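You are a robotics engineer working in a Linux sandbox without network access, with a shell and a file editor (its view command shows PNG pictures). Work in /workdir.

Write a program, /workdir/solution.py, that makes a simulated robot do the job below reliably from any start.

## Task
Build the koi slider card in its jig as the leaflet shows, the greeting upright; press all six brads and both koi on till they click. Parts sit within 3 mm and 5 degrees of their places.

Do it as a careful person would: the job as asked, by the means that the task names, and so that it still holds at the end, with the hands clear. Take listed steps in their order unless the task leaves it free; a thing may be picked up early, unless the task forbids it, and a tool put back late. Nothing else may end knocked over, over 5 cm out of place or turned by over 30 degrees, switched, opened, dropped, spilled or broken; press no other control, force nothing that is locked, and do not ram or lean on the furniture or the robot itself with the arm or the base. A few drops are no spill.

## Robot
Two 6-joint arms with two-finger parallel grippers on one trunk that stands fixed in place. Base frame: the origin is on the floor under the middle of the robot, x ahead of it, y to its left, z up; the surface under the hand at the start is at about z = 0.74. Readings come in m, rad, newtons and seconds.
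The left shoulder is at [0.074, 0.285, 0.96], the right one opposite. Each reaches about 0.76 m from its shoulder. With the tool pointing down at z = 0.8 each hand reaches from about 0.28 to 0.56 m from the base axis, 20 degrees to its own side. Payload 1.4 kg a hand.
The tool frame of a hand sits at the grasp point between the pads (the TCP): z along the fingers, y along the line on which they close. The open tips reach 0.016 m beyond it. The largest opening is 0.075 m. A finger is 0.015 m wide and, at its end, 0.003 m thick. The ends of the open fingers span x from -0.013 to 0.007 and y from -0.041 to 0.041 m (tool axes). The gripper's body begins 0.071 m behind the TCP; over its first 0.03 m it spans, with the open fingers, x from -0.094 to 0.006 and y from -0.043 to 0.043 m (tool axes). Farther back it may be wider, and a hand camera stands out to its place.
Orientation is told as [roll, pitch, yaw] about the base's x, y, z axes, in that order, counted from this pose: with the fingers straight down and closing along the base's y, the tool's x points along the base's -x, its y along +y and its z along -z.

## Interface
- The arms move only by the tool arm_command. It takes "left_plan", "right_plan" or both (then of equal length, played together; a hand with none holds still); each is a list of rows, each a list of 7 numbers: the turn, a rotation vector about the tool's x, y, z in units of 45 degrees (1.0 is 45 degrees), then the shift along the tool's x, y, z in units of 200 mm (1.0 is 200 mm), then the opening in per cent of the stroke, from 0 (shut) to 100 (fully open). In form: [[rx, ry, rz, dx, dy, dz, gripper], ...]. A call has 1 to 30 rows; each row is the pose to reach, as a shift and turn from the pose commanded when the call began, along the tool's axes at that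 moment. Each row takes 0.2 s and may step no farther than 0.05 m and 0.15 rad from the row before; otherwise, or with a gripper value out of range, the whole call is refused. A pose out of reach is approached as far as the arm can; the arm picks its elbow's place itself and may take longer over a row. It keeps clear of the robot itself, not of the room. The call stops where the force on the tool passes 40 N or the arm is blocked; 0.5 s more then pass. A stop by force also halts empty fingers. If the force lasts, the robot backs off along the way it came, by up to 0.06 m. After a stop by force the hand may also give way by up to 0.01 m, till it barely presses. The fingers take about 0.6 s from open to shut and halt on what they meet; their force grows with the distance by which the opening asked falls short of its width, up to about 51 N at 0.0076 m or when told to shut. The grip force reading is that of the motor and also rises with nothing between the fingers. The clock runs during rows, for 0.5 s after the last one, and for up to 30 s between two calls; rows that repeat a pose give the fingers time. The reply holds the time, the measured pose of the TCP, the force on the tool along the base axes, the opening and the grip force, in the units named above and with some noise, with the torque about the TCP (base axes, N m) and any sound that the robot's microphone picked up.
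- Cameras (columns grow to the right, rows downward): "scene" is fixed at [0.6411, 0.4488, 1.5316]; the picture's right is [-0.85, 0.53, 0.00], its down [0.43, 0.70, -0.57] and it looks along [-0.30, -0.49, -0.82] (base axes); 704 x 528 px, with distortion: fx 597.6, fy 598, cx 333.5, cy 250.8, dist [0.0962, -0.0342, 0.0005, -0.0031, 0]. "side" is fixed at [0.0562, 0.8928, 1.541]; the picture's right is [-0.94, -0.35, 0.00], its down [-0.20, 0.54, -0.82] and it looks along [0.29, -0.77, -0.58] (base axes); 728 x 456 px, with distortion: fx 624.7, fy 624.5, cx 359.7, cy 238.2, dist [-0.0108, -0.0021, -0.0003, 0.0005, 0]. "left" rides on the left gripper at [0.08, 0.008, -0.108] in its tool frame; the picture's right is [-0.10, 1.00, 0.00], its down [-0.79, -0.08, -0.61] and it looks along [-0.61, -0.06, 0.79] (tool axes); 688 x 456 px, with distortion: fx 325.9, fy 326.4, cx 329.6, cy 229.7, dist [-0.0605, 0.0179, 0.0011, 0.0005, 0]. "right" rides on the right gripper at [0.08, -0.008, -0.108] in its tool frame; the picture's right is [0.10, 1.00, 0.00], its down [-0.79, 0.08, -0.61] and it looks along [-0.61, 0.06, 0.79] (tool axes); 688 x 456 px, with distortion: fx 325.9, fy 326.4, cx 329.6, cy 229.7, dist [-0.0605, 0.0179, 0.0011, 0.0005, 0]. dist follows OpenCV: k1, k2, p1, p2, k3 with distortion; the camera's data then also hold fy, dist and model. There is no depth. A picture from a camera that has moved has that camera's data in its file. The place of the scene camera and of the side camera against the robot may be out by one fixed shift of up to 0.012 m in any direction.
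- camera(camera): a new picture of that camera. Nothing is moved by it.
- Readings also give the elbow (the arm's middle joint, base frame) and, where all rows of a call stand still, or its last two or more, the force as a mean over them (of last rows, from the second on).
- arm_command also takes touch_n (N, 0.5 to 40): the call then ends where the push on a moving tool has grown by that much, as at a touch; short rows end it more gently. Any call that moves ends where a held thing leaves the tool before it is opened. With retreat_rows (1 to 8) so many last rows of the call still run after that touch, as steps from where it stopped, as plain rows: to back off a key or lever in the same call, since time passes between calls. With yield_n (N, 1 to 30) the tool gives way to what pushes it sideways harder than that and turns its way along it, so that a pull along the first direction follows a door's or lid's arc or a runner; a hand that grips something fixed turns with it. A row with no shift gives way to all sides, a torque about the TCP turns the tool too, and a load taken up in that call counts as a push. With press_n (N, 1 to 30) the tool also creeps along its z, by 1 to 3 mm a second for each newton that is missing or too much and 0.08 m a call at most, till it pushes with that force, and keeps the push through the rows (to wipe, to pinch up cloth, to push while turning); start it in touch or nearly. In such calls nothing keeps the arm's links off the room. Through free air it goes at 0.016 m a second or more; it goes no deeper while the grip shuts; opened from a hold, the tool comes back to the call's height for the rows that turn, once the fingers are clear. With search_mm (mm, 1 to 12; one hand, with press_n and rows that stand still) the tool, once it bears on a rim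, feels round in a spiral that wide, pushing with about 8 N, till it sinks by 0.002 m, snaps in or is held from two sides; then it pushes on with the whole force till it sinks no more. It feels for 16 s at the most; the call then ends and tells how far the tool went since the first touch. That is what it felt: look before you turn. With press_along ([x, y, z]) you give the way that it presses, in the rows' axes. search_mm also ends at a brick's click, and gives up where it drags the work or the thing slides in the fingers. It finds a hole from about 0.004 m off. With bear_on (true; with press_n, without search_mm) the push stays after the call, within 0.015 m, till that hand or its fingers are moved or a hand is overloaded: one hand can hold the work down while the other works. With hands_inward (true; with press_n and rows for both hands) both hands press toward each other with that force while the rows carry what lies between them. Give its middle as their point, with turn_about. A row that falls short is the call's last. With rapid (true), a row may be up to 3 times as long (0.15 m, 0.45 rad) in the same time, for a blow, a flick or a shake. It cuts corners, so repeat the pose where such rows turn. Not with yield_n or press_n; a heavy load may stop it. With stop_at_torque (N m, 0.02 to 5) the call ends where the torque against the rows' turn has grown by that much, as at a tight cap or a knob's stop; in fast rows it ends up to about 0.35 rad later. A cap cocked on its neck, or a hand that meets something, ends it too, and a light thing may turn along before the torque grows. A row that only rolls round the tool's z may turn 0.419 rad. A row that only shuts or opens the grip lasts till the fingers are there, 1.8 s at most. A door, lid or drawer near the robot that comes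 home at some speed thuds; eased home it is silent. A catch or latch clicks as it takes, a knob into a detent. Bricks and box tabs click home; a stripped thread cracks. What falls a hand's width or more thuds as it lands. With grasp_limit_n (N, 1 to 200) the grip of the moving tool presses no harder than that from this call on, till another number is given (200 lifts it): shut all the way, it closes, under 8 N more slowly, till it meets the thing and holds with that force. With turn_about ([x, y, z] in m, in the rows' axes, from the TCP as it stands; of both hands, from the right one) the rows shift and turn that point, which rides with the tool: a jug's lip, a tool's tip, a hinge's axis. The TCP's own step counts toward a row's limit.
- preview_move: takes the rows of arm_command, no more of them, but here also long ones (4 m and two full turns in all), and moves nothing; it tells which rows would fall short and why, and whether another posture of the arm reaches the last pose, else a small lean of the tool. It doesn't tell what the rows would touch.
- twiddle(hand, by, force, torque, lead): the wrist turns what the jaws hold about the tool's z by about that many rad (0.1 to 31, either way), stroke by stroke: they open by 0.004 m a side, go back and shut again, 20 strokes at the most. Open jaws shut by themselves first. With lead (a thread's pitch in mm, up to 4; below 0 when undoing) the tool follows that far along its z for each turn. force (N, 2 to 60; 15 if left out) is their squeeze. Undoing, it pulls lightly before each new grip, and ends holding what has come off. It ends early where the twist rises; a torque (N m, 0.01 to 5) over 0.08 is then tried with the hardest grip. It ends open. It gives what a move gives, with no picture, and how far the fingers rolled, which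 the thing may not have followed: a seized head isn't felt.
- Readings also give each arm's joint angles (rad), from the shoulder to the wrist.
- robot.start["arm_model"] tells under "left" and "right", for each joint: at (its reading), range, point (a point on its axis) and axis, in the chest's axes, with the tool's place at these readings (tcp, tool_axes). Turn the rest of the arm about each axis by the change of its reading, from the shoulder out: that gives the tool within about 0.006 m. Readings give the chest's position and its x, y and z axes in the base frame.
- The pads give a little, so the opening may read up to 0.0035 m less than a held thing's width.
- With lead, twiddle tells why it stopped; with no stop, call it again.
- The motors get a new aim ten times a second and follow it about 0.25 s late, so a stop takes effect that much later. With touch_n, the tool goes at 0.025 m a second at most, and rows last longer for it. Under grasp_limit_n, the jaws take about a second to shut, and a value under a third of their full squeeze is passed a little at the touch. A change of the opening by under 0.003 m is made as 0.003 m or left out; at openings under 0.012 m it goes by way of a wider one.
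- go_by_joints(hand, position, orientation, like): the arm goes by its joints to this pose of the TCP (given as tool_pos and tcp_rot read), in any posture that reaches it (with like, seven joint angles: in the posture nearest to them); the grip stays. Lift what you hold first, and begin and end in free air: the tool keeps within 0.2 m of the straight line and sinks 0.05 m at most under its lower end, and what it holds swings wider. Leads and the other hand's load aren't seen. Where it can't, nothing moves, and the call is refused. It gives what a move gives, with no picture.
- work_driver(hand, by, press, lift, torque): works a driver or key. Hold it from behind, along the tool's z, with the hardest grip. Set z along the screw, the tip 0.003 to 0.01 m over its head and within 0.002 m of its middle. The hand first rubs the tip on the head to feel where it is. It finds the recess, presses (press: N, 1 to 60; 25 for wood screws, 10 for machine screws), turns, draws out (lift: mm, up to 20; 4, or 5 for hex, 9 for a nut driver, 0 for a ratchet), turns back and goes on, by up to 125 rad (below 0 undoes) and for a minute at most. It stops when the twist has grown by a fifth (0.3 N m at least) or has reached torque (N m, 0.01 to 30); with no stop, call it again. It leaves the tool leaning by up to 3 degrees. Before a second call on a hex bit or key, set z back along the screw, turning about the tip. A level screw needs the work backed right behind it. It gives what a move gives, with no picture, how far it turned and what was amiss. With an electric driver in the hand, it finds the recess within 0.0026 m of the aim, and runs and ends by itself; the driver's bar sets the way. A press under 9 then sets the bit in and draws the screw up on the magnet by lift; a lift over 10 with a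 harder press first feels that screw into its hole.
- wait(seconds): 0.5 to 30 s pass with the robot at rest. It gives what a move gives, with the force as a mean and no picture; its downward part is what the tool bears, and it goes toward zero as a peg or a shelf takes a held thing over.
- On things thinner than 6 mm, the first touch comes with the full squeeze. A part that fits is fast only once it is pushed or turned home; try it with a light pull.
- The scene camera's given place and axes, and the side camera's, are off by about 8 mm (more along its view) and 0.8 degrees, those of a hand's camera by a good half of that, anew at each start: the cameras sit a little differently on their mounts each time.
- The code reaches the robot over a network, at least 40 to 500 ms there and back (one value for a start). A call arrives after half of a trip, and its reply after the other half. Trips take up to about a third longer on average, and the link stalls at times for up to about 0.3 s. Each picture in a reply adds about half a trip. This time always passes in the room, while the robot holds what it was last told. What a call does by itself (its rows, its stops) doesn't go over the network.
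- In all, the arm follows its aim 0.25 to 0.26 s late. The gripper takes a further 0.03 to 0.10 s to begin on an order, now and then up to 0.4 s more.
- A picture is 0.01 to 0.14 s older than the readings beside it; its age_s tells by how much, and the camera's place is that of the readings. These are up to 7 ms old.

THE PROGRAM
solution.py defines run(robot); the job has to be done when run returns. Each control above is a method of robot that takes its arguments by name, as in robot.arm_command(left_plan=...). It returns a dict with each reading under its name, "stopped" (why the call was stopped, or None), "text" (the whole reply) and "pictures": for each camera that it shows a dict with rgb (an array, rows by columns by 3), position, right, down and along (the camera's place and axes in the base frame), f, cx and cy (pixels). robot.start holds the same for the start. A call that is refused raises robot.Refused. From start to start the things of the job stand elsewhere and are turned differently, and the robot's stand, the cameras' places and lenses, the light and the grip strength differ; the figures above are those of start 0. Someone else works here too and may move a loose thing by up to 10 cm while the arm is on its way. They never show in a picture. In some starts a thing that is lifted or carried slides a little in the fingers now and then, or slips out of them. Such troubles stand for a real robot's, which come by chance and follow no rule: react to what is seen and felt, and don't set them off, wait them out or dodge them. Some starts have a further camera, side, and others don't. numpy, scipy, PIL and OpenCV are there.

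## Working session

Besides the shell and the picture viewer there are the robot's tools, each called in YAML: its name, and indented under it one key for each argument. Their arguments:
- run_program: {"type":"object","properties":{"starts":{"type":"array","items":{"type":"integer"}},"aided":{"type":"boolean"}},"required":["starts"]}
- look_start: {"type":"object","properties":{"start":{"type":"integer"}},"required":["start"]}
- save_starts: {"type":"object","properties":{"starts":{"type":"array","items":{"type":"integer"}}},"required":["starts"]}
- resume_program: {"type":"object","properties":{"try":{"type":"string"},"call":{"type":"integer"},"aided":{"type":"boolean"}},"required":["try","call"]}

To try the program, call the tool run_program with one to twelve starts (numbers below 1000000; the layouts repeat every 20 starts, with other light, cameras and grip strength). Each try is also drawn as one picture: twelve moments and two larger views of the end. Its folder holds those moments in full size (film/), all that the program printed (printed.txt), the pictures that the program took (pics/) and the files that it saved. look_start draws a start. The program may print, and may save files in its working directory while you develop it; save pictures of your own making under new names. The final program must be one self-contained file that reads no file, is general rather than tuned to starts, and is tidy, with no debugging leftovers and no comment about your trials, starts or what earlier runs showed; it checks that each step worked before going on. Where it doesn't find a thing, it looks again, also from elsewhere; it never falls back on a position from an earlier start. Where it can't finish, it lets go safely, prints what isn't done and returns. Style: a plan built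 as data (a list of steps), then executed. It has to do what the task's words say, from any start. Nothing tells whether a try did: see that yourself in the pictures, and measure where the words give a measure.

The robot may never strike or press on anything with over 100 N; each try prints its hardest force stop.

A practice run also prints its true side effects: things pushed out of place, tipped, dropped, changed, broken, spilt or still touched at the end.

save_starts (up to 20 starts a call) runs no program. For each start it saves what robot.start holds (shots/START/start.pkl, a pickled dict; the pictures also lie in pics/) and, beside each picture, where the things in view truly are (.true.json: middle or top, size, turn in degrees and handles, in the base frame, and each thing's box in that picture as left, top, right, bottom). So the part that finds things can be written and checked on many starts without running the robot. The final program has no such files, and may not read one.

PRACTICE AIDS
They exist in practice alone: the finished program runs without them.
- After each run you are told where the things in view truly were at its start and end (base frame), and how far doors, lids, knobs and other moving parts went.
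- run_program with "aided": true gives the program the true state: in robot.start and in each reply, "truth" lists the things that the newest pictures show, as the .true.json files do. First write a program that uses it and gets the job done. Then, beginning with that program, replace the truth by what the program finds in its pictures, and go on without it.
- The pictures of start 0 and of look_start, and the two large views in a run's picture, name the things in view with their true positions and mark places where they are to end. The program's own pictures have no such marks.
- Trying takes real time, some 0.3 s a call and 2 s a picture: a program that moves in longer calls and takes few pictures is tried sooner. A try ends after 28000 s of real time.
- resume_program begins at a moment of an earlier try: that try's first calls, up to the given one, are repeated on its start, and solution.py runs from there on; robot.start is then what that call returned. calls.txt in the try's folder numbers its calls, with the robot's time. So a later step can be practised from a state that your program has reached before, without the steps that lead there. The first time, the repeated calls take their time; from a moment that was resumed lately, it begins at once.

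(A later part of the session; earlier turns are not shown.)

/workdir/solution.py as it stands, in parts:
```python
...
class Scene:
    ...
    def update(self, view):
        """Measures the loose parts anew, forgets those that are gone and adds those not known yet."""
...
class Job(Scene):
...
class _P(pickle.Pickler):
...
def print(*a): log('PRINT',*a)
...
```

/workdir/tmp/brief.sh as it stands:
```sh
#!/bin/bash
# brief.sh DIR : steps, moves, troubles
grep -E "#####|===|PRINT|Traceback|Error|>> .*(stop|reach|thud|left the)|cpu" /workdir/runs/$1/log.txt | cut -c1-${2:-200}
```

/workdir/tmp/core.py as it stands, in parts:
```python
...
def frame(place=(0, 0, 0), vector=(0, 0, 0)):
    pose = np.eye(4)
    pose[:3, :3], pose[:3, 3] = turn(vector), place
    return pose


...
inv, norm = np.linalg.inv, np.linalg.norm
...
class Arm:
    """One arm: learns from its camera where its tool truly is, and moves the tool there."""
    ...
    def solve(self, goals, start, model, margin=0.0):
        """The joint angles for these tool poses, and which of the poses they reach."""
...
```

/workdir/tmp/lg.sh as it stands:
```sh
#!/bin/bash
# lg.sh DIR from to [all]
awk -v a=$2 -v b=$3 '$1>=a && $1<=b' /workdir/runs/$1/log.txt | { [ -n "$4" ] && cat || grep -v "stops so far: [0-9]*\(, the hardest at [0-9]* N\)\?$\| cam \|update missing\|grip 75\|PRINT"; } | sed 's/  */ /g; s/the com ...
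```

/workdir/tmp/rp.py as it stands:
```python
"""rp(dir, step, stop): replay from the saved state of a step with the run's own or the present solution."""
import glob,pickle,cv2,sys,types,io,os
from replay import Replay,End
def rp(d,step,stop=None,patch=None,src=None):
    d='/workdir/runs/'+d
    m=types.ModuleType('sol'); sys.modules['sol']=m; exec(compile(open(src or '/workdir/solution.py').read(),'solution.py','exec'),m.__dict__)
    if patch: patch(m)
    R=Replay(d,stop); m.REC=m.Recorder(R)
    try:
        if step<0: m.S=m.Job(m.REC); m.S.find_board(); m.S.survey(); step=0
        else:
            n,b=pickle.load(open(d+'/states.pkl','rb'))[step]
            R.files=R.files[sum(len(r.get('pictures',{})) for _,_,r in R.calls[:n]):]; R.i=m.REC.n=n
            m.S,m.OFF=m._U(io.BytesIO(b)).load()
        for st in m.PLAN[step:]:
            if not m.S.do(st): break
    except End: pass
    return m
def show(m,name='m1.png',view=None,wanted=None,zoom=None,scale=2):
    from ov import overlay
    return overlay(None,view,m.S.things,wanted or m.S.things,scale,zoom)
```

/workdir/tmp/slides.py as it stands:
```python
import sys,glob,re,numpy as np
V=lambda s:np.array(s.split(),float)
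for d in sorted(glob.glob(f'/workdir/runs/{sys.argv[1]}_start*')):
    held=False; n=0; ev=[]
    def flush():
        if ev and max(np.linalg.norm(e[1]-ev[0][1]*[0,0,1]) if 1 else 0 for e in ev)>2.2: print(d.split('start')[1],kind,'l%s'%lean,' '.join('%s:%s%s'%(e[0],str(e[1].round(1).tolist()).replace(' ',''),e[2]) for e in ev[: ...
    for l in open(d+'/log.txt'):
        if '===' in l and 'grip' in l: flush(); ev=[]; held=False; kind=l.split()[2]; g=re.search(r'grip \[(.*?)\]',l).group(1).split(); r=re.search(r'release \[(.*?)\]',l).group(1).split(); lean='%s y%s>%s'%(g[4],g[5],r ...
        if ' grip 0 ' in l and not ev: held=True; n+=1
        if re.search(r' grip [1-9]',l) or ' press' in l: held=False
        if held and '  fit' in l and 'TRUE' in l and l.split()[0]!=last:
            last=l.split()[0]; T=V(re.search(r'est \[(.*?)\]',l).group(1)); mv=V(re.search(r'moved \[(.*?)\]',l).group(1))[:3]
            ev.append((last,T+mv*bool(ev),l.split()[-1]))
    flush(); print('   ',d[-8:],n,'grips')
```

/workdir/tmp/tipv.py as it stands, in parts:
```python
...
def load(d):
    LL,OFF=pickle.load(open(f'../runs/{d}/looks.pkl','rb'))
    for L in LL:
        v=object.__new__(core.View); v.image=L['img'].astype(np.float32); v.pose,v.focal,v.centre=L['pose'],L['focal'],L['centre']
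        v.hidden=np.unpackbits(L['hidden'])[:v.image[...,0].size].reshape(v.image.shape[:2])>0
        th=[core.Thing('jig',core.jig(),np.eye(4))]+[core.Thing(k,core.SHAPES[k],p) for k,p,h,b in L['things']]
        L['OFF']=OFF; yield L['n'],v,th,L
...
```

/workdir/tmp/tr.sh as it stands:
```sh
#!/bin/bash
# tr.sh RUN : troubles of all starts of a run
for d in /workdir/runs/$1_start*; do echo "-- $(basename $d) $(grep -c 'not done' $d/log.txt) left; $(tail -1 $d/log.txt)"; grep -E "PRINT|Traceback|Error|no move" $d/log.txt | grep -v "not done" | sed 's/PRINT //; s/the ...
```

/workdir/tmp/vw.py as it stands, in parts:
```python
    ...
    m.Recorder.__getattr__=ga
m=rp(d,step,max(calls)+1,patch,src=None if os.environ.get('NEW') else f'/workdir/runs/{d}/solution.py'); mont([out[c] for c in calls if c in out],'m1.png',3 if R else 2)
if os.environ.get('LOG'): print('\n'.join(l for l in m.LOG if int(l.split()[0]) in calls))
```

```bash
cd /workdir/tmp; ./tr.sh 029 120 12; echo; ./brief.sh 029_start2 170 | head -30
```

```text
-- 029_start0 4 left; 857 cpu 179 real 1021
585 brad on the middle left pin: the right arm  4 (right hand): the arm was blocked (hand on something outside); 
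656 brad on the middle left pin: the right arm  4 (right hand): the force on the tool passed its limit at 40 N (the read
761 brad on the near left pin: the brad is not where it was
850 brad on the near left pin: the right arm (out of reach)
853 brad on the near left pin: the right arm  5 (right hand): the arm was blocked (hand on something outside); 
854 brad on the near left pin: the right arm  6 (right hand): the arm was blocked (hand on something outside); 
855 brad on the near left pin: the right arm  4 (right hand): the arm was blocked (hand on something outside); 
857 the right arm  3 (right hand): the arm was blocked; 
-- 029_start1 10 left; 434 cpu 84 real 446
291 teal band on the middle strip: the left arm  3 (left hand): the held thing left the tool; 
406 lily pad on the far right pin: the left arm (out of reach)
434 the left arm (out of reach)
-- 029_start11 0 left; 971 cpu 162 real 1303
610 brad on the middle left pin: the left arm  4 (left hand): the arm was blocked (hand on something outside); 
761 brad on the near left pin: the right arm  4 (right hand): the arm was blocked (hand on something outside); 
793 brad on the near left pin: something is in the way beside the brad
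-- 029_start2 18 left;  88 cpu 101 real 284
 82 === no move strip
-- 029_start4 2 left; 1603 cpu 202 real 1690
498 brad on the far left pin: something is in the way beside the brad
569 brad on the far right pin: something is in the way beside the brad
701 brad on the near left pin: the brad is not where it was
760 brad on the near left pin: the brad does not click
955 koi on the far slider: the right arm  4 (right hand): the arm was blocked; 
978 koi on the far slider: the koi is not where it was
1160 koi on the far slider: the koi does not go on
1312 koi on the far slider: the left arm  4 (left hand): the arm was blocked; 
1422 koi on the far slider: the left arm  4 (left hand): the arm was blocked (hand on something outside); 
1480 koi on the far slider: the left arm  5 (left hand): the arm was blocked; 
1541 koi on the far slider: the right arm  4 (right hand): the arm was blocked (hand on something outside); 
1592 koi on the far slider: the right arm  6 (right hand): the arm was blocked; 
-- 029_start5 2 left; 1426 cpu 182 real 1478
480 brad on the far right pin: the brad is not where it was
969 koi on the far slider: the koi does not go on
1031 koi on the far slider: the right arm  4 (right hand): the arm was blocked; 
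1092 koi on the far slider: the left arm  3 (left hand): the arm was blocked; 
1147 koi on the far slider: the right arm  4 (right hand): the arm was blocked; 
1168 koi on the far slider: the koi is not where it was
1218 koi on the far slider: the right arm  4 (right hand): the arm was blocked; 
1364 koi on the far slider: the left arm  4 (left hand): the arm was blocked (hand on something outside); 
1416 koi on the far slider: the left arm  4 (left hand): the arm was blocked; 
-- 029_start7 16 left; 207 cpu 61 real 295
198 slider in the far lane: the slider does not sit right
201 === no move slider
-- 029_start9 11 left; 463 cpu 114 real 551
228 slider in the far lane: the slider is not where it was
447 lily pad on the far left pin: the lily pad does not sit right
458 === no move lily pad

 44 ##### step 0 strip on the far pins
 44 === strip right at [-23.8 -245.1 10 0 0 0.1] final cost 0.59 grip [-23.8 -266.2 25 0 0 90.1] seat [44 0 3 0 0 0] release [44 -21.2 18 0 0 90] 1.5s
 82 ##### step 1 strip on the middle pins
 82 === no move strip
 85 === no move strip
 85 === no move strip
 87 === no move strip
 88 PRINT not done: strip on the middle pins
 88 PRINT not done: strip on the near pins
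 88 PRINT not done: slider in the far lane
 88 PRINT not done: slider in the near lane
 88 PRINT not done: mint band on the far strip
 88 PRINT not done: teal band on the middle strip
 88 PRINT not done: blue band on the near strip
 88 PRINT not done: lily pad on the far left pin
 88 PRINT not done: lily pad on the far right pin
 88 PRINT not done: banner on the near pins
 88 PRINT not done: brad on the far left pin
 88 PRINT not done: brad on the far right pin
 88 PRINT not done: brad on the middle left pin
 88 PRINT not done: brad on the middle right pin
 88 PRINT not done: brad on the near left pin
 88 PRINT not done: brad on the near right pin
 88 PRINT not done: koi on the far slider
 88 PRINT not done: koi on the near slider
 88 cpu 101 real 284
```

```bash
cd /workdir/tmp; ./lg.sh 029_start2 40 90 a | cut -c1-170 | grep -v "not done" | grep -v "stops so far"| head -60; echo; ./lg.sh 029_start1 395 434 | head -40
```

```text
 40 cam right seen 544 sup 0.85 model err [-0.4 1.2 -0.3 3.7 2.9 3.1] local err [-0.4 1.2 -0.3]
 40 update missing []
 42 cam right seen 368 sup 0.86 model err [-1.5 -1.5 -0.1 -3.2 1.6 0.4] local err [-1.5 -1.5 -0.1]
 42 update missing []
 44 cam right seen 636 sup 0.81 model err [-0.8 0.2 -0.3 -0.9 -1.4 3] local err [-0.8 0.2 -0.3]
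 44 update missing []
 44 known mint band [-15 245.8 10.1 0 0 0.1] 103 T [0 -0.8 -0.1] y-90 t0
 44 known teal band [-90.2 245.4 10.2 0 0 0.1] 120 T [0.2 -0.5 -0.2] y-90 t0
 44 known blue band [60.2 245.4 10.1 0 0 0.1] 57 T [-0.2 -0.4 -0.1] y-90 t0
 44 known banner [-161.9 244.9 10 0 0 0.3] 55 T [1.9 0.1 0] y-90 t0
 44 known strip [-240.3 186.3 -9 0 0 0] 74 
 44 known slider [-117 72 0 0 0 0] 57 T [0 0 0] y124 t0
 44 known brad [-166.3 -46.2 0 0 0 0] 0 T [0.3 0.2 -0.2] y60 t0
 44 known strip [-240.3 -153.1 -9 0 0 -0.1] 98 
 44 known slider [-116.8 -39.6 0 0 0 0] 81 T [-0.1 -0.4 0] y-90 t0
 44 known brad [-218.5 25 -9 0 0 0] 0 T [0.5 0 -0.2] y-104 t0
 44 known brad [-140 -337.4 0 0 0 0] 0 
 44 known strip [-23.8 -245.1 10 0 0 0.1] 76 T [-0.2 0.1 0.5] y-90 t0
 44 known lily pad [-160.8 -190.8 10 0 0 0] 127 T [0.8 0.8 0] y-90 t0
 44 known lily pad [-160.5 -290.6 10 0 0 0] 127 T [0.5 0.6 0] y-90 t0
 44 known koi [-90.4 -291.1 8 0 0 -0.1] 96 T [0.4 1.1 0] y-90 t0
 44 known koi [-90.3 -190.7 8 0 0 1.3] 60 T [0.4 0.8 0] y-90 t0
 44 known brad [-205.2 -241.4 0 0 0 0] 0 T [0.2 0.4 -0.2] y-109 t0
 44 known brad [-161.5 -249.3 0 0 0 0] 0 
 44 known brad [-173.5 -338.6 0 0 0 0] 0 
 44 ##### step 0 strip on the far pins
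 44 === strip right at [-23.8 -245.1 10 0 0 0.1] final cost 0.59 grip [-23.8 -266.2 25 0 0 90.1] seat [44 0 3 0 0 0] release [44 -21.2 18 0 0 90] 1.5s
 46 cam right seen 116 sup 0.78 model err [-0.4 0.1 0.1 1.5 0.3 1.2] local err [-0.4 0.1 0.1]
 46 fit strip seen 92 sup 0.86 [-24.2 -245.6 10.1 0 0 -0.1] mv [-0.3 -0.5 0.1 0.5 0 -3.1] T [0.2 0.6 0.4] y-90 t0
 49 lower left -0.4 calls 3 miss [0.2 0 0.4 -1.3 -2 3] lag 0.2 Fz 0.1
 50 cam right seen 76 sup 1.00 model err [-0.2 0.2 0.1 3.2 0.2 0.6] local err [0 0.2 0]
 50 fit strip seen 92 sup 0.87 [-24.2 -245 10.2 0.1 0 0] mv [0 0.6 0.1 0.6 0 0.9] T [0.2 0 0.3] y-90 t0
 55 lower left -0.5 calls 5 miss [1 -0.3 0.5 0.3 -0.6 -3.5] lag 1.4 Fz 0.0
 56 grip 0 width 15.2 force 26.8
 57 cam right seen 71 sup 1.00 model err [0 0.3 0.1 3.2 -0.2 -1] local err [0.2 0.1 -0.1]
 57 fit strip seen 55 sup 0.75 [-24.8 -243.8 10.3 0.1 0 -0.4] mv [-0.6 1.2 0 -0.1 0 -6.5] T [-0.2 -1.1 0.2] y-90 t0
 61 cam right seen 492 sup 0.83 model err [0.7 -0.5 0 0.3 0.8 -0.8] local err [0.7 -0.5 0]
 61 fit strip seen 55 sup 0.87 [45.8 -0.4 46.5 0.2 -0.1 0.1] mv [0 0 0 -0.5 -0.1 0.5] T [-0.8 -0.6 1] y-90 t0
 61 fit strip seen 55 sup 0.95 [45.6 -0.5 44.5 -1.9 -0.1 0.4] mv [-0.2 -0.2 -2 -37.1 -0.2 4.5] T [-0.6 -0.5 3] y-90 t0
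 65 lower left 0.2 calls 4 miss [-0.2 -0.6 -0.2 -2.2 -0.3 -2.4] lag 2.7 Fz 0.5
 66 cam right seen 472 sup 0.83 model err [0.3 -0.3 0.4 0.3 0 -1.3] local err [-0.2 0 0.3]
 66 fit strip seen 55 sup 0.87 [43.9 0.6 29.6 0.1 0 0.1] mv [0 0 0 -0.4 0 0.2] T [0.1 -0.6 0.9] y-90 t0
 66 fit strip seen 56 sup 0.95 [43.7 0.4 27.5 -2 0 0.3] mv [-0.3 -0.2 -2.1 -36.6 0 4.2] T [0.3 -0.5 3] y-90 t0
 78 lower left 0.6 calls 12 miss [-1.3 -0.9 -0.6 -1.7 -0.1 0] lag 4.4 Fz 1.5
 79 grip 41.2 width 41.2 force 0.0
 81 grip 75 width 75.0 force 0.0
 82 cam right seen 591 sup 0.82 model err [0.6 -0.6 -0.5 1.6 2.2 -2.4] local err [0.4 -0.3 -0.8]
 82 fit strip seen 89 sup 1.00 [44.5 0.4 3.1 0 0 -0.1] mv [0.5 0.4 0.1 0.2 0 -1.8] T [-0.5 0.6 0.4] y-90 t0
 82 ##### step 1 strip on the middle pins
 82 === no move strip
 85 cam right seen 572 sup 0.92 model err [-0.1 0.1 -0.5 0.6 0.4 0.4] local err [-0.1 0.1 -0.5]
 85 update missing []
 85 === no move strip
 85 === no move strip
 87 cam right seen 583 sup 0.91 model err [-0.1 0.1 -0.6 0.3 0.1 0.5] local err [-0.1 0.1 -0.6]
 87 update missing []
 87 === no move strip
 88 cpu 101 real 284

400 lower left 0.5 calls 9 miss [-0.4 0.4 -0.5 3.4 5.2 1.3] lag 5.8 Fz 1.1
401 grip 37.7 width 38.0 force 1.4
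404 fit lily pad seen 111 sup 1.00 [44 74.3 10 0 0 0] mv [0 0.3 0 0 0 0] T [0 -0.3 0] y-89 t0
404 ##### step 9 lily pad on the far right pin
404 === lily pad left at [-160.2 -290.4 10 0 0 0] final cost 0.69 grip [-162 -287.3 25.9 0 -20 -60] seat [44 -74 10 0 0 0] release [42.2 -70.9 25.9 0 
406 >> left hand out of reach, approached as far as the arm can: row 12 (row 12: the arm would meet the other arm; short by 0.004 m and 0.0 rad)
409 === lily pad left at [-160.2 -290.4 10 0 0 0] final cost 0.82 grip [-163.3 -288.6 25.9 0 -20 -30] seat [44 -74 10 0 0 0] release [40.9 -72.2 25.9 
410 >> left hand out of reach, approached as far as the arm can: row 1 (row 1: the arm would meet the other arm; short by 0.003 m and 0.087 rad)
412 === lily pad left at [-160.2 -290.4 10 0 0 0] final cost 0.90 grip [-160.2 -286.8 25.9 0 -20 -90] seat [44 -74 10 0 0 0] release [44 -70.4 25.9 0 
413 >> left hand out of reach, approached as far as the arm can: row 1 (row 1: the arm would meet the other arm; short by 0.003 m and 0.087 rad)
415 === lily pad left at [-160.2 -290.4 10 0 0 0] final cost 0.94 grip [-164.4 -286.2 25.5 0 -30 -45] seat [44 -74 10 0 0 0] release [39.8 -69.8 25.6 
416 >> left hand out of reach, approached as far as the arm can: row 1 (row 1: the arm would meet the other arm; short by 0.005 m and 0.07 rad)
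418 === lily pad left at [-160.2 -290.4 10 0 0 0] final cost 0.96 grip [-161.8 -284.6 25.5 0 -30 -75] seat [44 -74 10 0 0 0] release [42.5 -68.3 25.6 
419 >> left hand out of reach, approached as far as the arm can: row 1 (row 1: the arm would meet the other arm; short by 0.004 m and 0.07 rad)
421 === lily pad left at [-160.2 -290.4 10 0 0 0] final cost 1.01 grip [-162 -287.3 25.9 0 -20 -60] seat [44 -74 10 0 0 0] release [42.2 -70.9 25.9 0 
422 >> left hand out of reach, approached as far as the arm can: row 1 (row 1: the arm would meet the other arm; short by 0.011 m and 0.017 rad)
424 === lily pad right at [-160.2 -290.4 10 0 0 0] final cost 1.04 grip [-164.4 -294.5 25.5 0 -30 45] seat [44 -74 10 0 0 0] release [39.8 -78.2 25.6 
425 >> left hand out of reach, approached as far as the arm can: row 1 (row 1: the arm would meet the other arm; short by 0.013 m and 0.0 rad)
427 === lily pad left at [-160.2 -290.4 10 0 0 0] final cost 1.07 grip [-163.3 -288.6 25.9 0 -20 -30] seat [44 -74 10 0 0 0] release [40.9 -72.2 25.9 
428 >> left hand out of reach, approached as far as the arm can: row 1 (row 1: the arm would meet the other arm; short by 0.005 m and 0.105 rad)
430 === lily pad left at [-160.2 -290.4 10 0 0 0] final cost 1.15 grip [-158.7 -284.6 25.5 0 -30 -105] seat [44 -74 10 0 0 0] release [45.5 -68.3 25.6
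431 >> left hand out of reach, approached as far as the arm can: row 1 (row 1: the arm would meet the other arm; short by 0.001 m and 0.07 rad)
433 >> left hand out of reach, approached as far as the arm can: row 1 (row 1: the arm would meet the other arm; short by 0.006 m and 0.0 rad)
434 >> left hand out of reach, approached as far as the arm can: row 1 (row 1: the arm would meet the other arm; short by 0.014 m and 0.0 rad)
434 cpu 84 real 446
```

```bash
cd /workdir/tmp; python3 slides.py 029 | cut -c1-190; cat replay.py | head -40; ls ../runs | tr '\n' ' '
```

```text
0 mint l-30 y-90>-90 257:[0.5,1.5,0.8]t0 261:[0.1,2.3,1.6]t1 266:[-0.4,1.6,1.2]t1
0 lily l-30 y45>45 362:[2.9,-0.1,1.1]t0 366:[-1.0,-1.1,1.8]t0 371:[-1.9,-1.8,1.6]t0
    9_start0 19 grips
1 strip l-30 y-90.1>-90 59:[0.1,0.9,4.5]t1 63:[0.8,-0.5,4.8]t0 69:[0.4,0.8,1.0]t0
    9_start1 10 grips
11 strip l40 y-90>-90 57:[-0.3,-2.8,0.5]t0 61:[-0.8,-0.8,1.3]t0 66:[-0.7,-0.6,1.2]t0
11 teal l-40 y90.1>90 314:[1.0,-0.8,1.0]t0 318:[-0.3,-0.6,-9.0]t12 323:[0.0,-0.1,-9.1]t7
11 blue l-19.9 y-92.3>-92.2 351:[-0.2,-2.9,1.0]t0 355:[0.5,0.8,0.5]t1 361:[0.2,0.4,1.3]t0
11 brad l-30 y-45>-30 497:[3.8,-0.7,0.8]t0 501:[-1.5,1.8,1.6]t0 506:[-2.7,2.6,2.2]t3
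    _start11 26 grips
    9_start2 1 grips
4 lily l-30 y-45>-45 365:[-1.9,2.6,1.9]t1 369:[-2.9,2.1,2.2]t1 374:[-3.1,2.2,2.4]t1 386:[-2.4,2.5,1.8]t1
4 brad l-30 y30>30 587:[-0.2,0.6,0.9]t0 591:[0.5,0.6,0.2]t0 596:[-1.9,-1.2,1.7]t3
4 brad l10 y0>-135 628:[2.2,0.2,0.8]t0 632:[0.5,0.6,1.2]t0 637:[0.3,0.3,1.2]t0
4 koi l-39.7 y93>95 930:[0.4,-5.2,1.5]t5 934:[0.2,-6.2,2.5]t5 939:[0.3,-5.9,2.4]t5
4 koi l30 y89.8>90 1192:[0.9,-0.5,0.9]t1 1196:[0.2,-0.3,0.8]t1 1203:[0.3,-0.9,-0.3]t2 1213:[0.7,-0.7,-0.2]t2
4 koi l-29.8 y90.5>93.5 1520:[0.2,1.3,-0.4]t0 1524:[0.2,-0.4,0.8]t3 1527:[0.2,-1.2,1.5]t1
4 koi l-50 y87.3>90 1572:[0.6,-1.0,0.5]t0 1576:[-1.6,1.9,-0.1]t3 1579:[-1.1,2.3,0.0]t1
    9_start4 31 grips
5 lily l-20 y30>30 379:[2.5,-0.8,1.2]t1 383:[-1.2,-1.1,0.7]t0 388:[-1.1,-1.1,1.2]t1
5 koi l-19.9 y92.8>92.2 833:[0.8,-1.5,0.9]t4 837:[0.5,-1.5,1.5]t4 843:[0.5,4.0,-1.5]t4 854:[1.1,3.4,-1.4]t4
5 koi l-40 y91.5>90 1003:[1.1,-1.2,0.8]t0 1007:[1.1,-2.0,1.4]t0 1013:[1.1,-1.7,1.5]t0
5 koi l-29.9 y-90.8>-93.5 1064:[0.1,2.7,0.7]t3 1068:[0.6,2.7,1.1]t2 1074:[1.6,3.7,2.6]t2
5 koi l-40 y89.2>90 1191:[1.6,0.0,1.0]t0 1195:[1.0,-2.2,0.8]t2 1197:[1.3,-3.3,1.0]t1
5 koi l-19.8 y92.8>92.2 1251:[1.0,-1.8,1.9]t1 1255:[1.0,-2.1,1.9]t4 1258:[0.2,-1.0,2.9]t2
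5 koi l-50 y-90.5>-90 1395:[1.3,1.0,0.4]t2 1399:[0.8,1.1,1.3]t5 1402:[1.0,2.3,0.3]t3
    9_start5 32 grips
    9_start7 4 grips
9 mint l20 y90>90 316:[-0.8,0.5,0.7]t0 320:[-4.1,2.4,-2.9]t0 326:[-1.4,0.0,0.4]t0
    9_start9 11 grips
import glob,pickle,cv2,sys,runpy
class End(BaseException): pass
class Replay:
    class Refused(Exception): pass
    def __init__(s,d,stop=None):
        s.d=d; s.start,s.calls=pickle.load(open(d+'/rec.pkl','rb')); s.i=0; s.files=sorted((f for f in glob.glob(d+'/pics/*.png') if '/000_' not in f),key=lambda f:int(f.split('/')[-1].split('_')[0])); s.stop=stop or len(s.calls); s.files=s.files[len(s.files)-sum(len(r.get('pictures',{})) for n,k,r in s.calls):]
    def __getattr__(s,name):
        def f(**kw):
            if s.i>=s.stop: raise End
            n,k,rep=s.calls[s.i]; s.i+=1
            if n!=name or set(k)-{'grasp_limit_n'}!=set(kw)-{'grasp_limit_n'}: print('diverged at',s.i,n,name); raise End
            rep=dict(rep)
            if 'pictures' in rep: rep['pictures']={c:dict(v,rgb=cv2.imread(s.files.pop(0))[...,::-1].copy()) for c,v in rep['pictures'].items()}
            return rep
        return f
def replay(d,stop=None,patch=None):
    g={'__name__':'sol'}; import types; m=types.ModuleType('sol'); sys.modules['sol']=m; exec(compile(open('/workdir/solution.py').read(),'solution.py','exec'),m.__dict__)
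    if patch: patch(m)
    try: m.run(Replay(d,stop))
    except End: pass
    return m
if __name__=='__main__':
    m=replay(sys.argv[1],int(sys.argv[2]) if len(sys.argv)>2 else None); print('\n'.join(m.LOG))
002_start0 003_start14 004_start14 005_start2 006_start2 007_start2 008_start0 008_start2 008_start3 008_start8 009_start0 009_start6 010_start6 010_start9 011_start6 011_start9 012_start0 013_start0 014_start0 015_start0 016_start0 017_start0 018_start0 019_start0 020_start0 020_start2 021_start2 022_start2 023_start2 024_start2 025_start2 026_start2 027_start14 027_start15 027_start18 027_start3 027_start6 027_start9 028_start0 028_start11 028_start14 029_start0 029_start1 029_start11 029_start2 029_start4 029_start5 029_start7 029_start9 
```

```bash
cd /workdir/tmp; mkdir -p grips; cat > mkgrips.py <<'E'
"""mkgrips.py DIR... : per grip, the state before the first look and the looks that follow"""
from rp import *
import numpy as np
def make(d):
    G=[]
    def patch(m):
        def event(kind,S,arm):
            R=m.REC.r
            if R.i<len(R.calls) and R.calls[R.i][0]=='camera' and G:
                rep=R.calls[R.i][2]
                G[-1]['events'].append(dict(type=kind,n=R.i+1,reply={k:v for k,v in arm.reply.items() if k not in('pictures','truth')},pic=rep['pictures'][arm.side],file=R.files[0],truth=rep.get('truth')))
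        oc,oh,op,ow,ol=m.Job.confirm,m.Job.check_held,m.Job.pick,m.Job.watch,m.Job.look
        st=dict(mode=None)
        def pick(S,move):
            st.update(move=move,first=True,mode='grip'); op(S,move); st['mode']=None
        def confirm(S,arm,part,reaches):
            if st['first']:
                st['first']=False
                keep=[a.reply for a in S.arms]
                for a in S.arms: a.reply={k:v for k,v in a.reply.items() if k not in('pictures','truth')}
                b=io.BytesIO(); m._P(b).dump((S,st['move'],m.OFF))
                for a,r in zip(S.arms,keep): a.reply=r
                G.append(dict(dir=d,state=b.getvalue(),events=[]))
            st['mode']='confirm'
            try: oc(S,arm,part,reaches)
            finally: st['mode']='grip'
        def check(S,arm):
            st['mode']='held'
            try: oh(S,arm)
            finally: st['mode']=None
        def watch(S,arm):
            if st['mode']: event(st['mode'],S,arm)
            return ow(S,arm)
        m.Job.confirm,m.Job.check_held,m.Job.pick,m.Job.watch=confirm,check,pick,watch
    rp(d,0,None,patch,src=f'/workdir/runs/{d}/solution.py')
    pickle.dump(G,open(f'grips/{d}.pkl','wb')); print(d,len(G),flush=True)
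for d in sys.argv[1:]: make(d)
E
export OMP_NUM_THREADS=1 OPENBLAS_NUM_THREADS=1
(python3 mkgrips.py 029_start0 029_start1 029_start4 029_start7 029_start9 028_start0 > g1.txt 2>&1 &) ; (python3 mkgrips.py 029_start11 029_start5 029_start2 028_start11 028_start14 > g2.txt 2>&1 &); sleep 1; ./lg.sh 029_start7 150 207 | head -40;  ./lg.sh 029_start0 835 857 | cut -c1-230| head -30
```

```text
160 lower left 0.7 calls 12 miss [-0.6 0 -0.7 -2.5 2.7 4.4] lag 6.0 Fz 2.0
161 grip 40.9 width 40.9 force 0.0
164 fit strip seen 89 sup 0.80 [-43.8 0.2 3 0 0 -0.3] mv [0.2 0.2 0 0.2 0 -4.8] T [-0.2 0.8 0.5] y-90 t0
164 ##### step 3 slider in the far lane
164 === slider right at [-111.2 1.2 0 0 0 0] final cost 0.34 grip [-113.8 5.7 21.8 0 20 120] seat [22 0 3 0 0 30] release [17.5 2.6 24.8 0 20 150] 2.3
167 fit slider seen 87 sup 1.00 [-111.1 0.1 0 0 0 0] mv [0.1 -1.1 0 0 0 0] T [0.1 0.9 0] y-80 t0
170 lower left -3.1 calls 3 miss [1.1 0.6 3.1 1.4 0.5 -4.1] lag -0.6 Fz -0.2
171 fit slider seen 73 sup 1.00 [-111.1 0.1 0 0 0 0] mv [0 0 0 0 0 0] T [0.1 0.9 0] y-80 t0
175 lower left 0.6 calls 4 miss [0 -0.5 -0.6 -0.7 -2.8 -3.4] lag 2.2 Fz 1.0
176 grip 0 width 8.6 force 29.7
177 fit slider seen 54 sup 0.94 [-112.1 -0.3 0 0 0 0] mv [-1 -0.4 0 0 0 0] T [0.1 0.3 1] y-80 t1
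181 fit slider seen 53 sup 0.98 [19.7 1.7 43.5 0.1 -0.2 30] mv [0.3 0.1 0.1 0 0 0] T [-0.6 0.3 1.5] y-50 t1
187 lower left 0.3 calls 6 miss [-0.3 -0.1 -0.3 -2.1 -1 -0.8] lag 3.5 Fz 0.9
188 fit slider seen 47 sup 1.00 [22.6 -0.6 17.5 0 0 29.9] mv [0 0 0 0.1 -0.1 0] T [-0.6 0.6 1.5] y-50 t1
194 lower left -0.8 calls 6 miss [-0.5 -0.5 0.8 -2.4 -0.2 0.2] lag 2.1 Fz 0.1
195 grip 30.6 width 30.6 force 0.2
198 fit slider seen 60 sup 0.57 [19.9 -1.7 3 0 0 30] mv [-2.1 -1.7 0 0 0 0] T [-1.9 -1.3 1] y-58 t132
201 === no move slider
204 === no move slider
204 === no move slider
206 === no move slider
207 cpu 61 real 295
842 === brad left at [39.1 82.2 24.5 0 0 0] final cost 0.43 grip [37 80.1 42.4 0 10 -135] seat [-44 74 13 0 0 30] release [-44.8 71.2 30.9 0 10 -105] 
849 === brad left at [39.1 82.2 24.5 0 0 0] final cost 0.43 grip [37 80.1 42.4 0 10 -135] seat [-44 74 13 0 0 30] release [-44.8 71.2 30.9 0 10 -105] 
852 === brad left at [39.1 82.2 24.5 0 0 0] final cost 0.47 grip [36 84 42.9 0 -20 -30] seat [-44 74 13 0 0 0] release [-47.1 75.8 31.4 0 -20 -30] 2.7
853 >> stops so far: 3, the hardest at 40 N | stopped in row 5 (right hand): the arm was blocked (hand on something outside); 
853 === brad left at [39.1 82.2 24.5 0 0 0] final cost 0.47 grip [36 84 42.9 0 -20 -30] seat [-44 74 13 0 0 0] release [-47.1 75.8 31.4 0 -20 -30] 3.2
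854 >> stops so far: 4, the hardest at 40 N | stopped in row 6 (right hand): the arm was blocked (hand on something outside); 
854 === brad left at [39.1 82.2 24.5 0 0 0] final cost 0.47 grip [36 84 42.9 0 -20 -30] seat [-44 74 13 0 0 0] release [-47.1 75.8 31.4 0 -20 -30] 4.3
855 >> stops so far: 5, the hardest at 40 N | stopped in row 4 (right hand): the arm was blocked (hand on something outside); 
855 === brad left at [39.1 82.2 24.5 0 0 0] final cost 0.47 grip [36 84 42.9 0 -20 -30] seat [-44 74 13 0 0 0] release [-47.1 75.8 31.4 0 -20 -30] 3.4
856 >> stops so far: 6, the hardest at 40 N | stopped in row 4 (right hand): the arm was blocked (hand on something outside); 
857 >> stops so far: 7, the hardest at 40 N | stopped in row 3 (right hand): the arm was blocked; 
857 cpu 179 real 1021
```

```bash
cd /workdir/tmp; python3 - <<'E'
import pickle,numpy as np
np.set_printoptions(precision=3,suppress=True,linewidth=200)
st,C=pickle.load(open('/workdir/runs/029_start0/rec.pkl','rb'))
for i in range(846,857):
    n,k,r=C[i]
    if n=='camera': print(i+1,'cam'); continue
    print(i+1,list(k),len(list(k.values())[0]),r['right_tool_pos'],r['right_tcp_rot'],r['right_joint angles'],r['right_force'],[l for l in r['text'].split('\n') if 'reach' in l or 'stopped' in l])
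st,C=pickle.load(open('/workdir/runs/029_start7/rec.pkl','rb'))
for i in range(186,199):
    n,k,r=C[i]
    if n=='camera': print(i+1,[(t['name'],t['centre'],t.get('tilt')) for t in r['truth'] if 'slider' in t['name']]); continue
    print(i+1,len(list(k.values())[0]),r['right_tool_pos'],r['right_tcp_rot'],r['right_width'],r['right_force'],r.get('heard'))
E
ls /workdir/runs/029_start7/pics | tail -8
```

```text
847 cam
848 ['right_plan'] 22 [0.5282, 0.0149, 0.83] [0.061, -0.422, 1.117] [0.55, 1.457, 0.0, 0.033, 1.321, 1.295, -0.534] [6.0, 3.2, 4.3] []
849 cam
850 ['right_plan'] 3 [0.4983, -0.0028, 0.7818] [0.164, -0.264, 1.089] [0.552, 1.457, 0.0, 0.213, 1.328, 1.295, -0.539] [0.0, 0.6, 1.7] ["right hand out of reach, approached as far as the arm can: row 1 (row 1: the arm can't take that pose from this posture; short by 0.011 m and 0.052 rad)"]
851 ['left_plan'] 1 [0.4983, -0.0028, 0.7818] [0.164, -0.264, 1.089] [0.552, 1.457, 0.0, 0.213, 1.328, 1.295, -0.539] [0.6, 0.2, 1.8] []
852 ['left_plan'] 1 [0.4984, -0.0028, 0.7819] [0.164, -0.264, 1.089] [0.552, 1.457, 0.0, 0.213, 1.328, 1.295, -0.539] [0.6, 0.5, 2.0] []
853 ['right_plan'] 11 [0.5015, 0.0028, 0.7822] [0.143, -0.251, 0.941] [0.562, 1.454, 0.0, 0.216, 1.288, 1.346, -0.377] [-0.6, 1.3, 0.6] ['stopped in row 5 (right hand): the arm was blocked (hand on something outside); the commanded pose is now the measured one']
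854 ['right_plan'] 11 [0.5048, 0.007, 0.7887] [0.094, -0.241, 0.798] [0.578, 1.429, 0.0, 0.243, 1.255, 1.426, -0.216] [0.8, 0.6, 7.1] ['stopped in row 6 (right hand): the arm was blocked (hand on something outside); the commanded pose is now the measured one']
855 ['right_plan'] 11 [0.498, 0.0027, 0.7779] [0.068, -0.194, 0.78] [0.588, 1.436, 0.0, 0.269, 1.258, 1.466, -0.19] [-4.7, -3.1, 12.0] ['stopped in row 4 (right hand): the arm was blocked (hand on something outside); the commanded pose is now the measured one']
856 ['right_plan'] 11 [0.4984, 0.0028, 0.7772] [0.037, -0.189, 0.759] [0.597, 1.433, 0.0, 0.278, 1.25, 1.504, -0.161] [-7.7, -5.4, 9.8] ['stopped in row 4 (right hand): the arm was blocked (hand on something outside); the commanded pose is now the measured one']
857 ['right_plan'] 20 [0.4936, -0.0149, 0.7802] [0.088, -0.141, 0.75] [0.562, 1.429, 0.0, 0.276, 1.312, 1.457, -0.188] [-3.5, -3.2, 7.0] ['stopped in row 3 (right hand): the arm was blocked; the commanded pose is now the measured one']
187 3 [0.5067, -0.0185, 0.786] [0.033, 0.331, 2.543] 0.0086 [0.4, -0.6, 0.9] None
188 [('white slider', [0.509, -0.005, 0.774], 1), ('white slider', [0.371, 0.116, 0.755], 0)]
189 3 [0.5061, -0.0191, 0.7824] [0.038, 0.336, 2.546] 0.0086 [3.0, 4.0, -0.5] None
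190 3 [0.5056, -0.0183, 0.7806] [0.04, 0.336, 2.546] 0.0086 [-0.5, -1.6, -0.2] None
191 3 [0.5059, -0.0177, 0.7777] [0.033, 0.33, 2.545] 0.0086 [-0.6, -1.6, 0.5] None
192 3 [0.5058, -0.0178, 0.776] [0.033, 0.328, 2.543] 0.0086 [-0.8, -0.9, 0.3] None
193 3 [0.5067, -0.0169, 0.7752] [0.028, 0.33, 2.541] 0.0086 [-0.2, 0.2, 1.7] None
194 3 [0.5064, -0.0173, 0.7713] [0.031, 0.33, 2.543] 0.0086 [-0.3, -0.1, 0.1] None
195 1 [0.5062, -0.0171, 0.77] [0.028, 0.331, 2.543] 0.0306 [-2.0, -1.5, -0.2] None
196 4 [0.5057, -0.0187, 0.8004] [0.04, 0.328, 2.545] 0.0306 [0.6, -0.5, -0.7] None
197 1 [0.5061, -0.0184, 0.8015] [0.037, 0.33, 2.545] 0.0747 [1.5, 2.0, 0.2] None
198 [('white slider', [0.505, -0.008, 0.759], 132), ('white slider', [0.371, 0.116, 0.755], 0)]
199 1 [0.5061, -0.0184, 0.8015] [0.037, 0.33, 2.545] 0.0747 [1.0, 0.8, 0.5] None
221_right.json
221_right.png
232_right.json
232_right.png
239_right.json
239_right.png
241_right.json
241_right.png
```

```bash
cd /workdir/tmp; ls /workdir/runs/029_start7/pics/*.png | tail -9; ls /workdir/runs/029_start7/film; python3 - <<'E'
import cv2,glob,numpy as np
f=sorted(glob.glob('/workdir/runs/029_start7/pics/*_right.png'),key=lambda f:int(f.split('/')[-1].split('_')[0]))[-7:-1]
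print(f)
ims=[cv2.resize(cv2.imread(x)[130:400,190:490],None,fx=1.6,fy=1.6,interpolation=cv2.INTER_CUBIC) for x in f]
cv2.imwrite('m1.png',np.vstack([np.hstack(ims[:3]),np.hstack(ims[3:6])]))
E
```

```text
/workdir/runs/029_start7/pics/195_right.png
/workdir/runs/029_start7/pics/199_right.png
/workdir/runs/029_start7/pics/203_right.png
/workdir/runs/029_start7/pics/209_right.png
/workdir/runs/029_start7/pics/214_right.png
/workdir/runs/029_start7/pics/221_right.png
/workdir/runs/029_start7/pics/232_right.png
/workdir/runs/029_start7/pics/239_right.png
/workdir/runs/029_start7/pics/241_right.png
00_0s.png
01_24s.png
02_53s.png
03_71s.png
04_89s.png
05_111s.png
06_148s.png
07_176s.png
08_207s.png
09_246s.png
10_306s.png
11_357s.png
['/workdir/runs/029_start7/pics/203_right.png', '/workdir/runs/029_start7/pics/209_right.png', '/workdir/runs/029_start7/pics/214_right.png', '/workdir/runs/029_start7/pics/221_right.png', '/workdir/runs/029_start7/pics/232_right.png', '/workdir/runs/029_start7/pics/239_right.png']
```

View /workdir/tmp/m1.png

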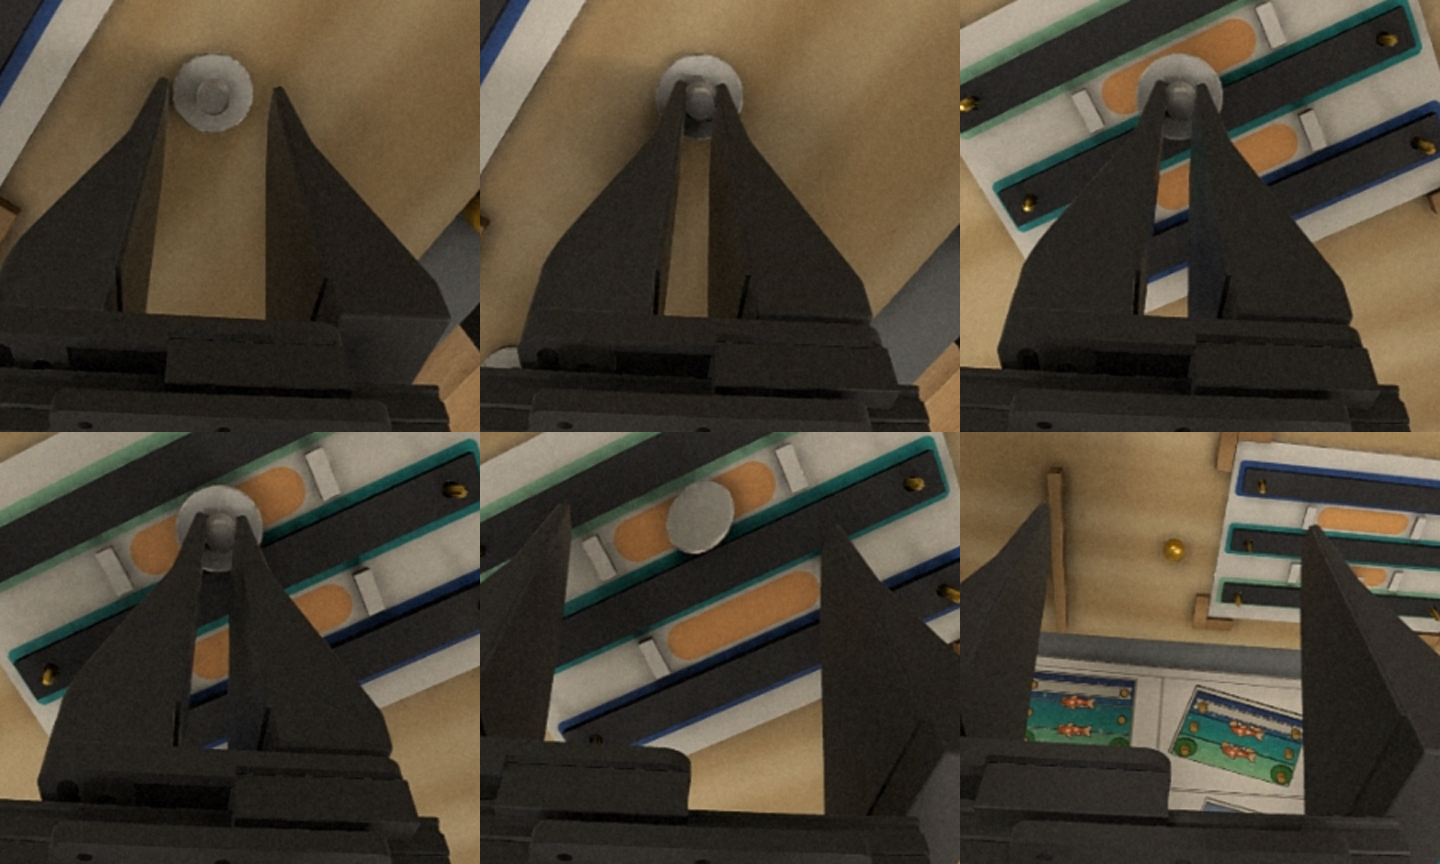

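```bash
cd /workdir/tmp; cat > elb.py <<'E'
import pickle,numpy as np,glob,sys
from core import *
np.set_printoptions(precision=2,suppress=True,linewidth=200)
class R: pass
for d in sorted(glob.glob('/workdir/runs/02[789]_start*')):
    st,C=pickle.load(open(d+'/rec.pkl','rb'))
    for s in('left','right'):
        e=np.array([(i+1,r[s+'_joint angles'][3]) for i,(n,k,r) in enumerate(C) if s+'_plan' in k])
        if len(e) and e[:,1].min()<0.6: print(d[-12:],s,[(int(i),a) for i,a in e[e[:,1]<0.6]][:14],(e[:,1]<0.6).sum())
st,C=pickle.load(open('/workdir/runs/029_start0/rec.pkl','rb'))
r=R(); r.start=st; a=Arm(r,'right'); a.limits[2,0]=0.25
for i in (842,843,845,847):
    n,k,rep=C[i]
    if n=='camera': continue
    a.reply=rep; rows=np.array(k['right_plan']); end=a.reading
    T=np.array([frame(x[3:6]*200,x[:3]*np.pi/4) for x in rows]); P=end@inv(T[-1])@T
    q,ok=a.solve(P,np.array(C[i-1][2].get('right_joint angles',rep['right_joint angles']))[a.joints],a.nominal); print(i+1,rep['right_joint angles'],q[:,2],ok.all())
E
python3 elb.py; cat g1.txt g2.txt
```

```text
/027_start14 left [(17, np.float64(0.545))] 1
s/027_start3 left [(19, np.float64(0.59))] 1
s/027_start6 right [(42, np.float64(0.585))] 1
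s/027_start9 left [(61, np.float64(0.428))] 1
s/027_start9 right [(41, np.float64(0.546))] 1
/028_start11 right [(374, np.float64(0.546))] 1
/028_start14 left [(17, np.float64(0.555)), (487, np.float64(0.555))] 2
s/029_start0 left [(795, np.float64(0.476)), (806, np.float64(0.599)), (817, np.float64(0.407)), (824, np.float64(0.513)), (826, np.float64(0.489))] 5
s/029_start0 right [(752, np.float64(0.557)), (833, np.float64(0.572)), (846, np.float64(0.539)), (848, np.float64(0.033)), (850, np.float64(0.213)), (853, np.float64(0.216)), (854, np.float64(0.243)), (855, np.float64(0.269)), (856, np.float64(0.278)), (857, np.float64(0.276))] 10
/029_start11 left [(338, np.float64(0.567)), (341, np.float64(0.576)), (353, np.float64(0.475))] 3
s/029_start4 left [(17, np.float64(0.562)), (985, np.float64(0.539)), (1368, np.float64(0.586)), (1369, np.float64(0.463))] 4
s/029_start4 right [(39, np.float64(0.52)), (191, np.float64(0.536)), (1016, np.float64(0.335))] 3
s/029_start5 left [(1095, np.float64(0.564)), (1106, np.float64(0.332)), (1179, np.float64(0.511))] 3
s/029_start7 right [(39, np.float64(0.442)), (140, np.float64(0.56))] 2
s/029_start9 right [(41, np.float64(0.548))] 1
843 [0.471, 1.194, 0.0, 0.696, 1.361, 1.491, -1.648] [0.73 0.7  0.7 ] True
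844 [0.607, 0.969, 0.0, 1.101, 0.642, 1.576, 0.084] [0.61 0.56 0.56 0.59 0.66 0.74 0.82 0.89 0.96 1.02 1.07 1.09 1.1  1.1  1.1  1.1  1.1 ] True
846 [0.846, 1.302, 0.0, 0.539, 1.237, 2.012, -1.805] [0.99 0.87 0.76 0.64 0.52 0.4  0.35 0.33 0.3  0.26 0.25 0.25 0.25 0.25 0.25 0.25 0.25 0.38 0.25 0.25 0.29 0.45 0.52 0.55 0.55 0.55] False
848 [0.55, 1.457, 0.0, 0.033, 1.321, 1.295, -0.534] [0.25 0.25 0.25 0.25 0.25 0.25 0.25 0.25 0.25 0.25 0.25 0.25 0.25 0.25 0.25 0.25 0.25 0.25 0.34 0.45 0.45 0.45] False
```

```bash
cd /workdir/tmp; ./lg.sh 029_start9 405 463 | head -30; sleep 200; cat g1.txt g2.txt
```

```text
405 lower left -0.6 calls 8 miss [0.8 -0.6 0.6 -5.1 -6.1 -1.4] lag 1.5 Fz -0.1
406 grip 47.0 width 47.0 force 0.0
409 fit blue band seen 103 sup 0.93 [-45 -0.1 7.1 -0.1 0 0.1] mv [-1 -0.1 0.1 -1 0 2.4] T [0 0.1 -0.1] y-90 t0
409 ##### step 8 lily pad on the far left pin
409 === lily pad left at [-160.1 -191.1 10 0 0 0] final cost 0.58 grip [-161.6 -193.7 25.4 0 10 -120] seat [44 74 10 0 0 0] release [42.5 71.4 25.4 0 
412 fit lily pad seen 127 sup 0.91 [-160 -190.3 9.9 0 0 0] mv [0.1 0.8 0 0 0 0] T [0 0.3 0.1] y-90 t0
415 lower left -0.7 calls 3 miss [0.3 -0.3 0.7 0 -0.6 1.6] lag 2.2 Fz 0.8
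416 fit lily pad seen 127 sup 0.94 [-159.9 -189.8 9.9 0 0 0] mv [0.1 0.6 0 0 0 0] T [-0.1 -0.2 0.1] y-90 t0
421 lower left -3.0 calls 5 miss [-0.1 -1.2 3 -5.3 3.3 -0.7] lag -0.1 Fz 0.6
422 grip 0 width 32.2 force 25.4
423 fit lily pad seen 83 sup 0.99 [-160.5 -190.3 9.9 0 0 0] mv [-0.6 -0.6 0 0 0 0] T [0.5 0.3 2.1] y-90 t1
427 fit lily pad seen 70 sup 0.93 [39.8 72.9 41.7 0.1 0.5 0] mv [0.1 0.1 0 -0.2 0.3 0] T [0.2 0.1 2.3] y-90 t1
431 lower left -0.7 calls 4 miss [-0.1 -0.2 0.7 1.6 -0.7 0.4] lag 1.0 Fz -0.3
432 fit lily pad seen 70 sup 0.90 [44.2 74.3 28.3 -0.1 0.1 0] mv [0 0 0 -0.3 0.2 0] T [0.8 0.7 2.7] y-89 t1
443 lower left 2.7 calls 11 miss [-1 -1.1 -2.7 -6.9 9.7 -0.9] lag 13.3 Fz 3.2
444 grip 58.2 width 58.1 force 0.1
447 fit lily pad seen 111 sup 0.11 [44.2 74.1 10.1 0 0 0] mv [0.2 0.1 0.1 0 0 0] T [1.8 1.9 7.9] y-87 t29
458 === no move lily pad
460 === no move lily pad
460 === no move lily pad
462 === no move lily pad
463 cpu 114 real 551
029_start11 23
```

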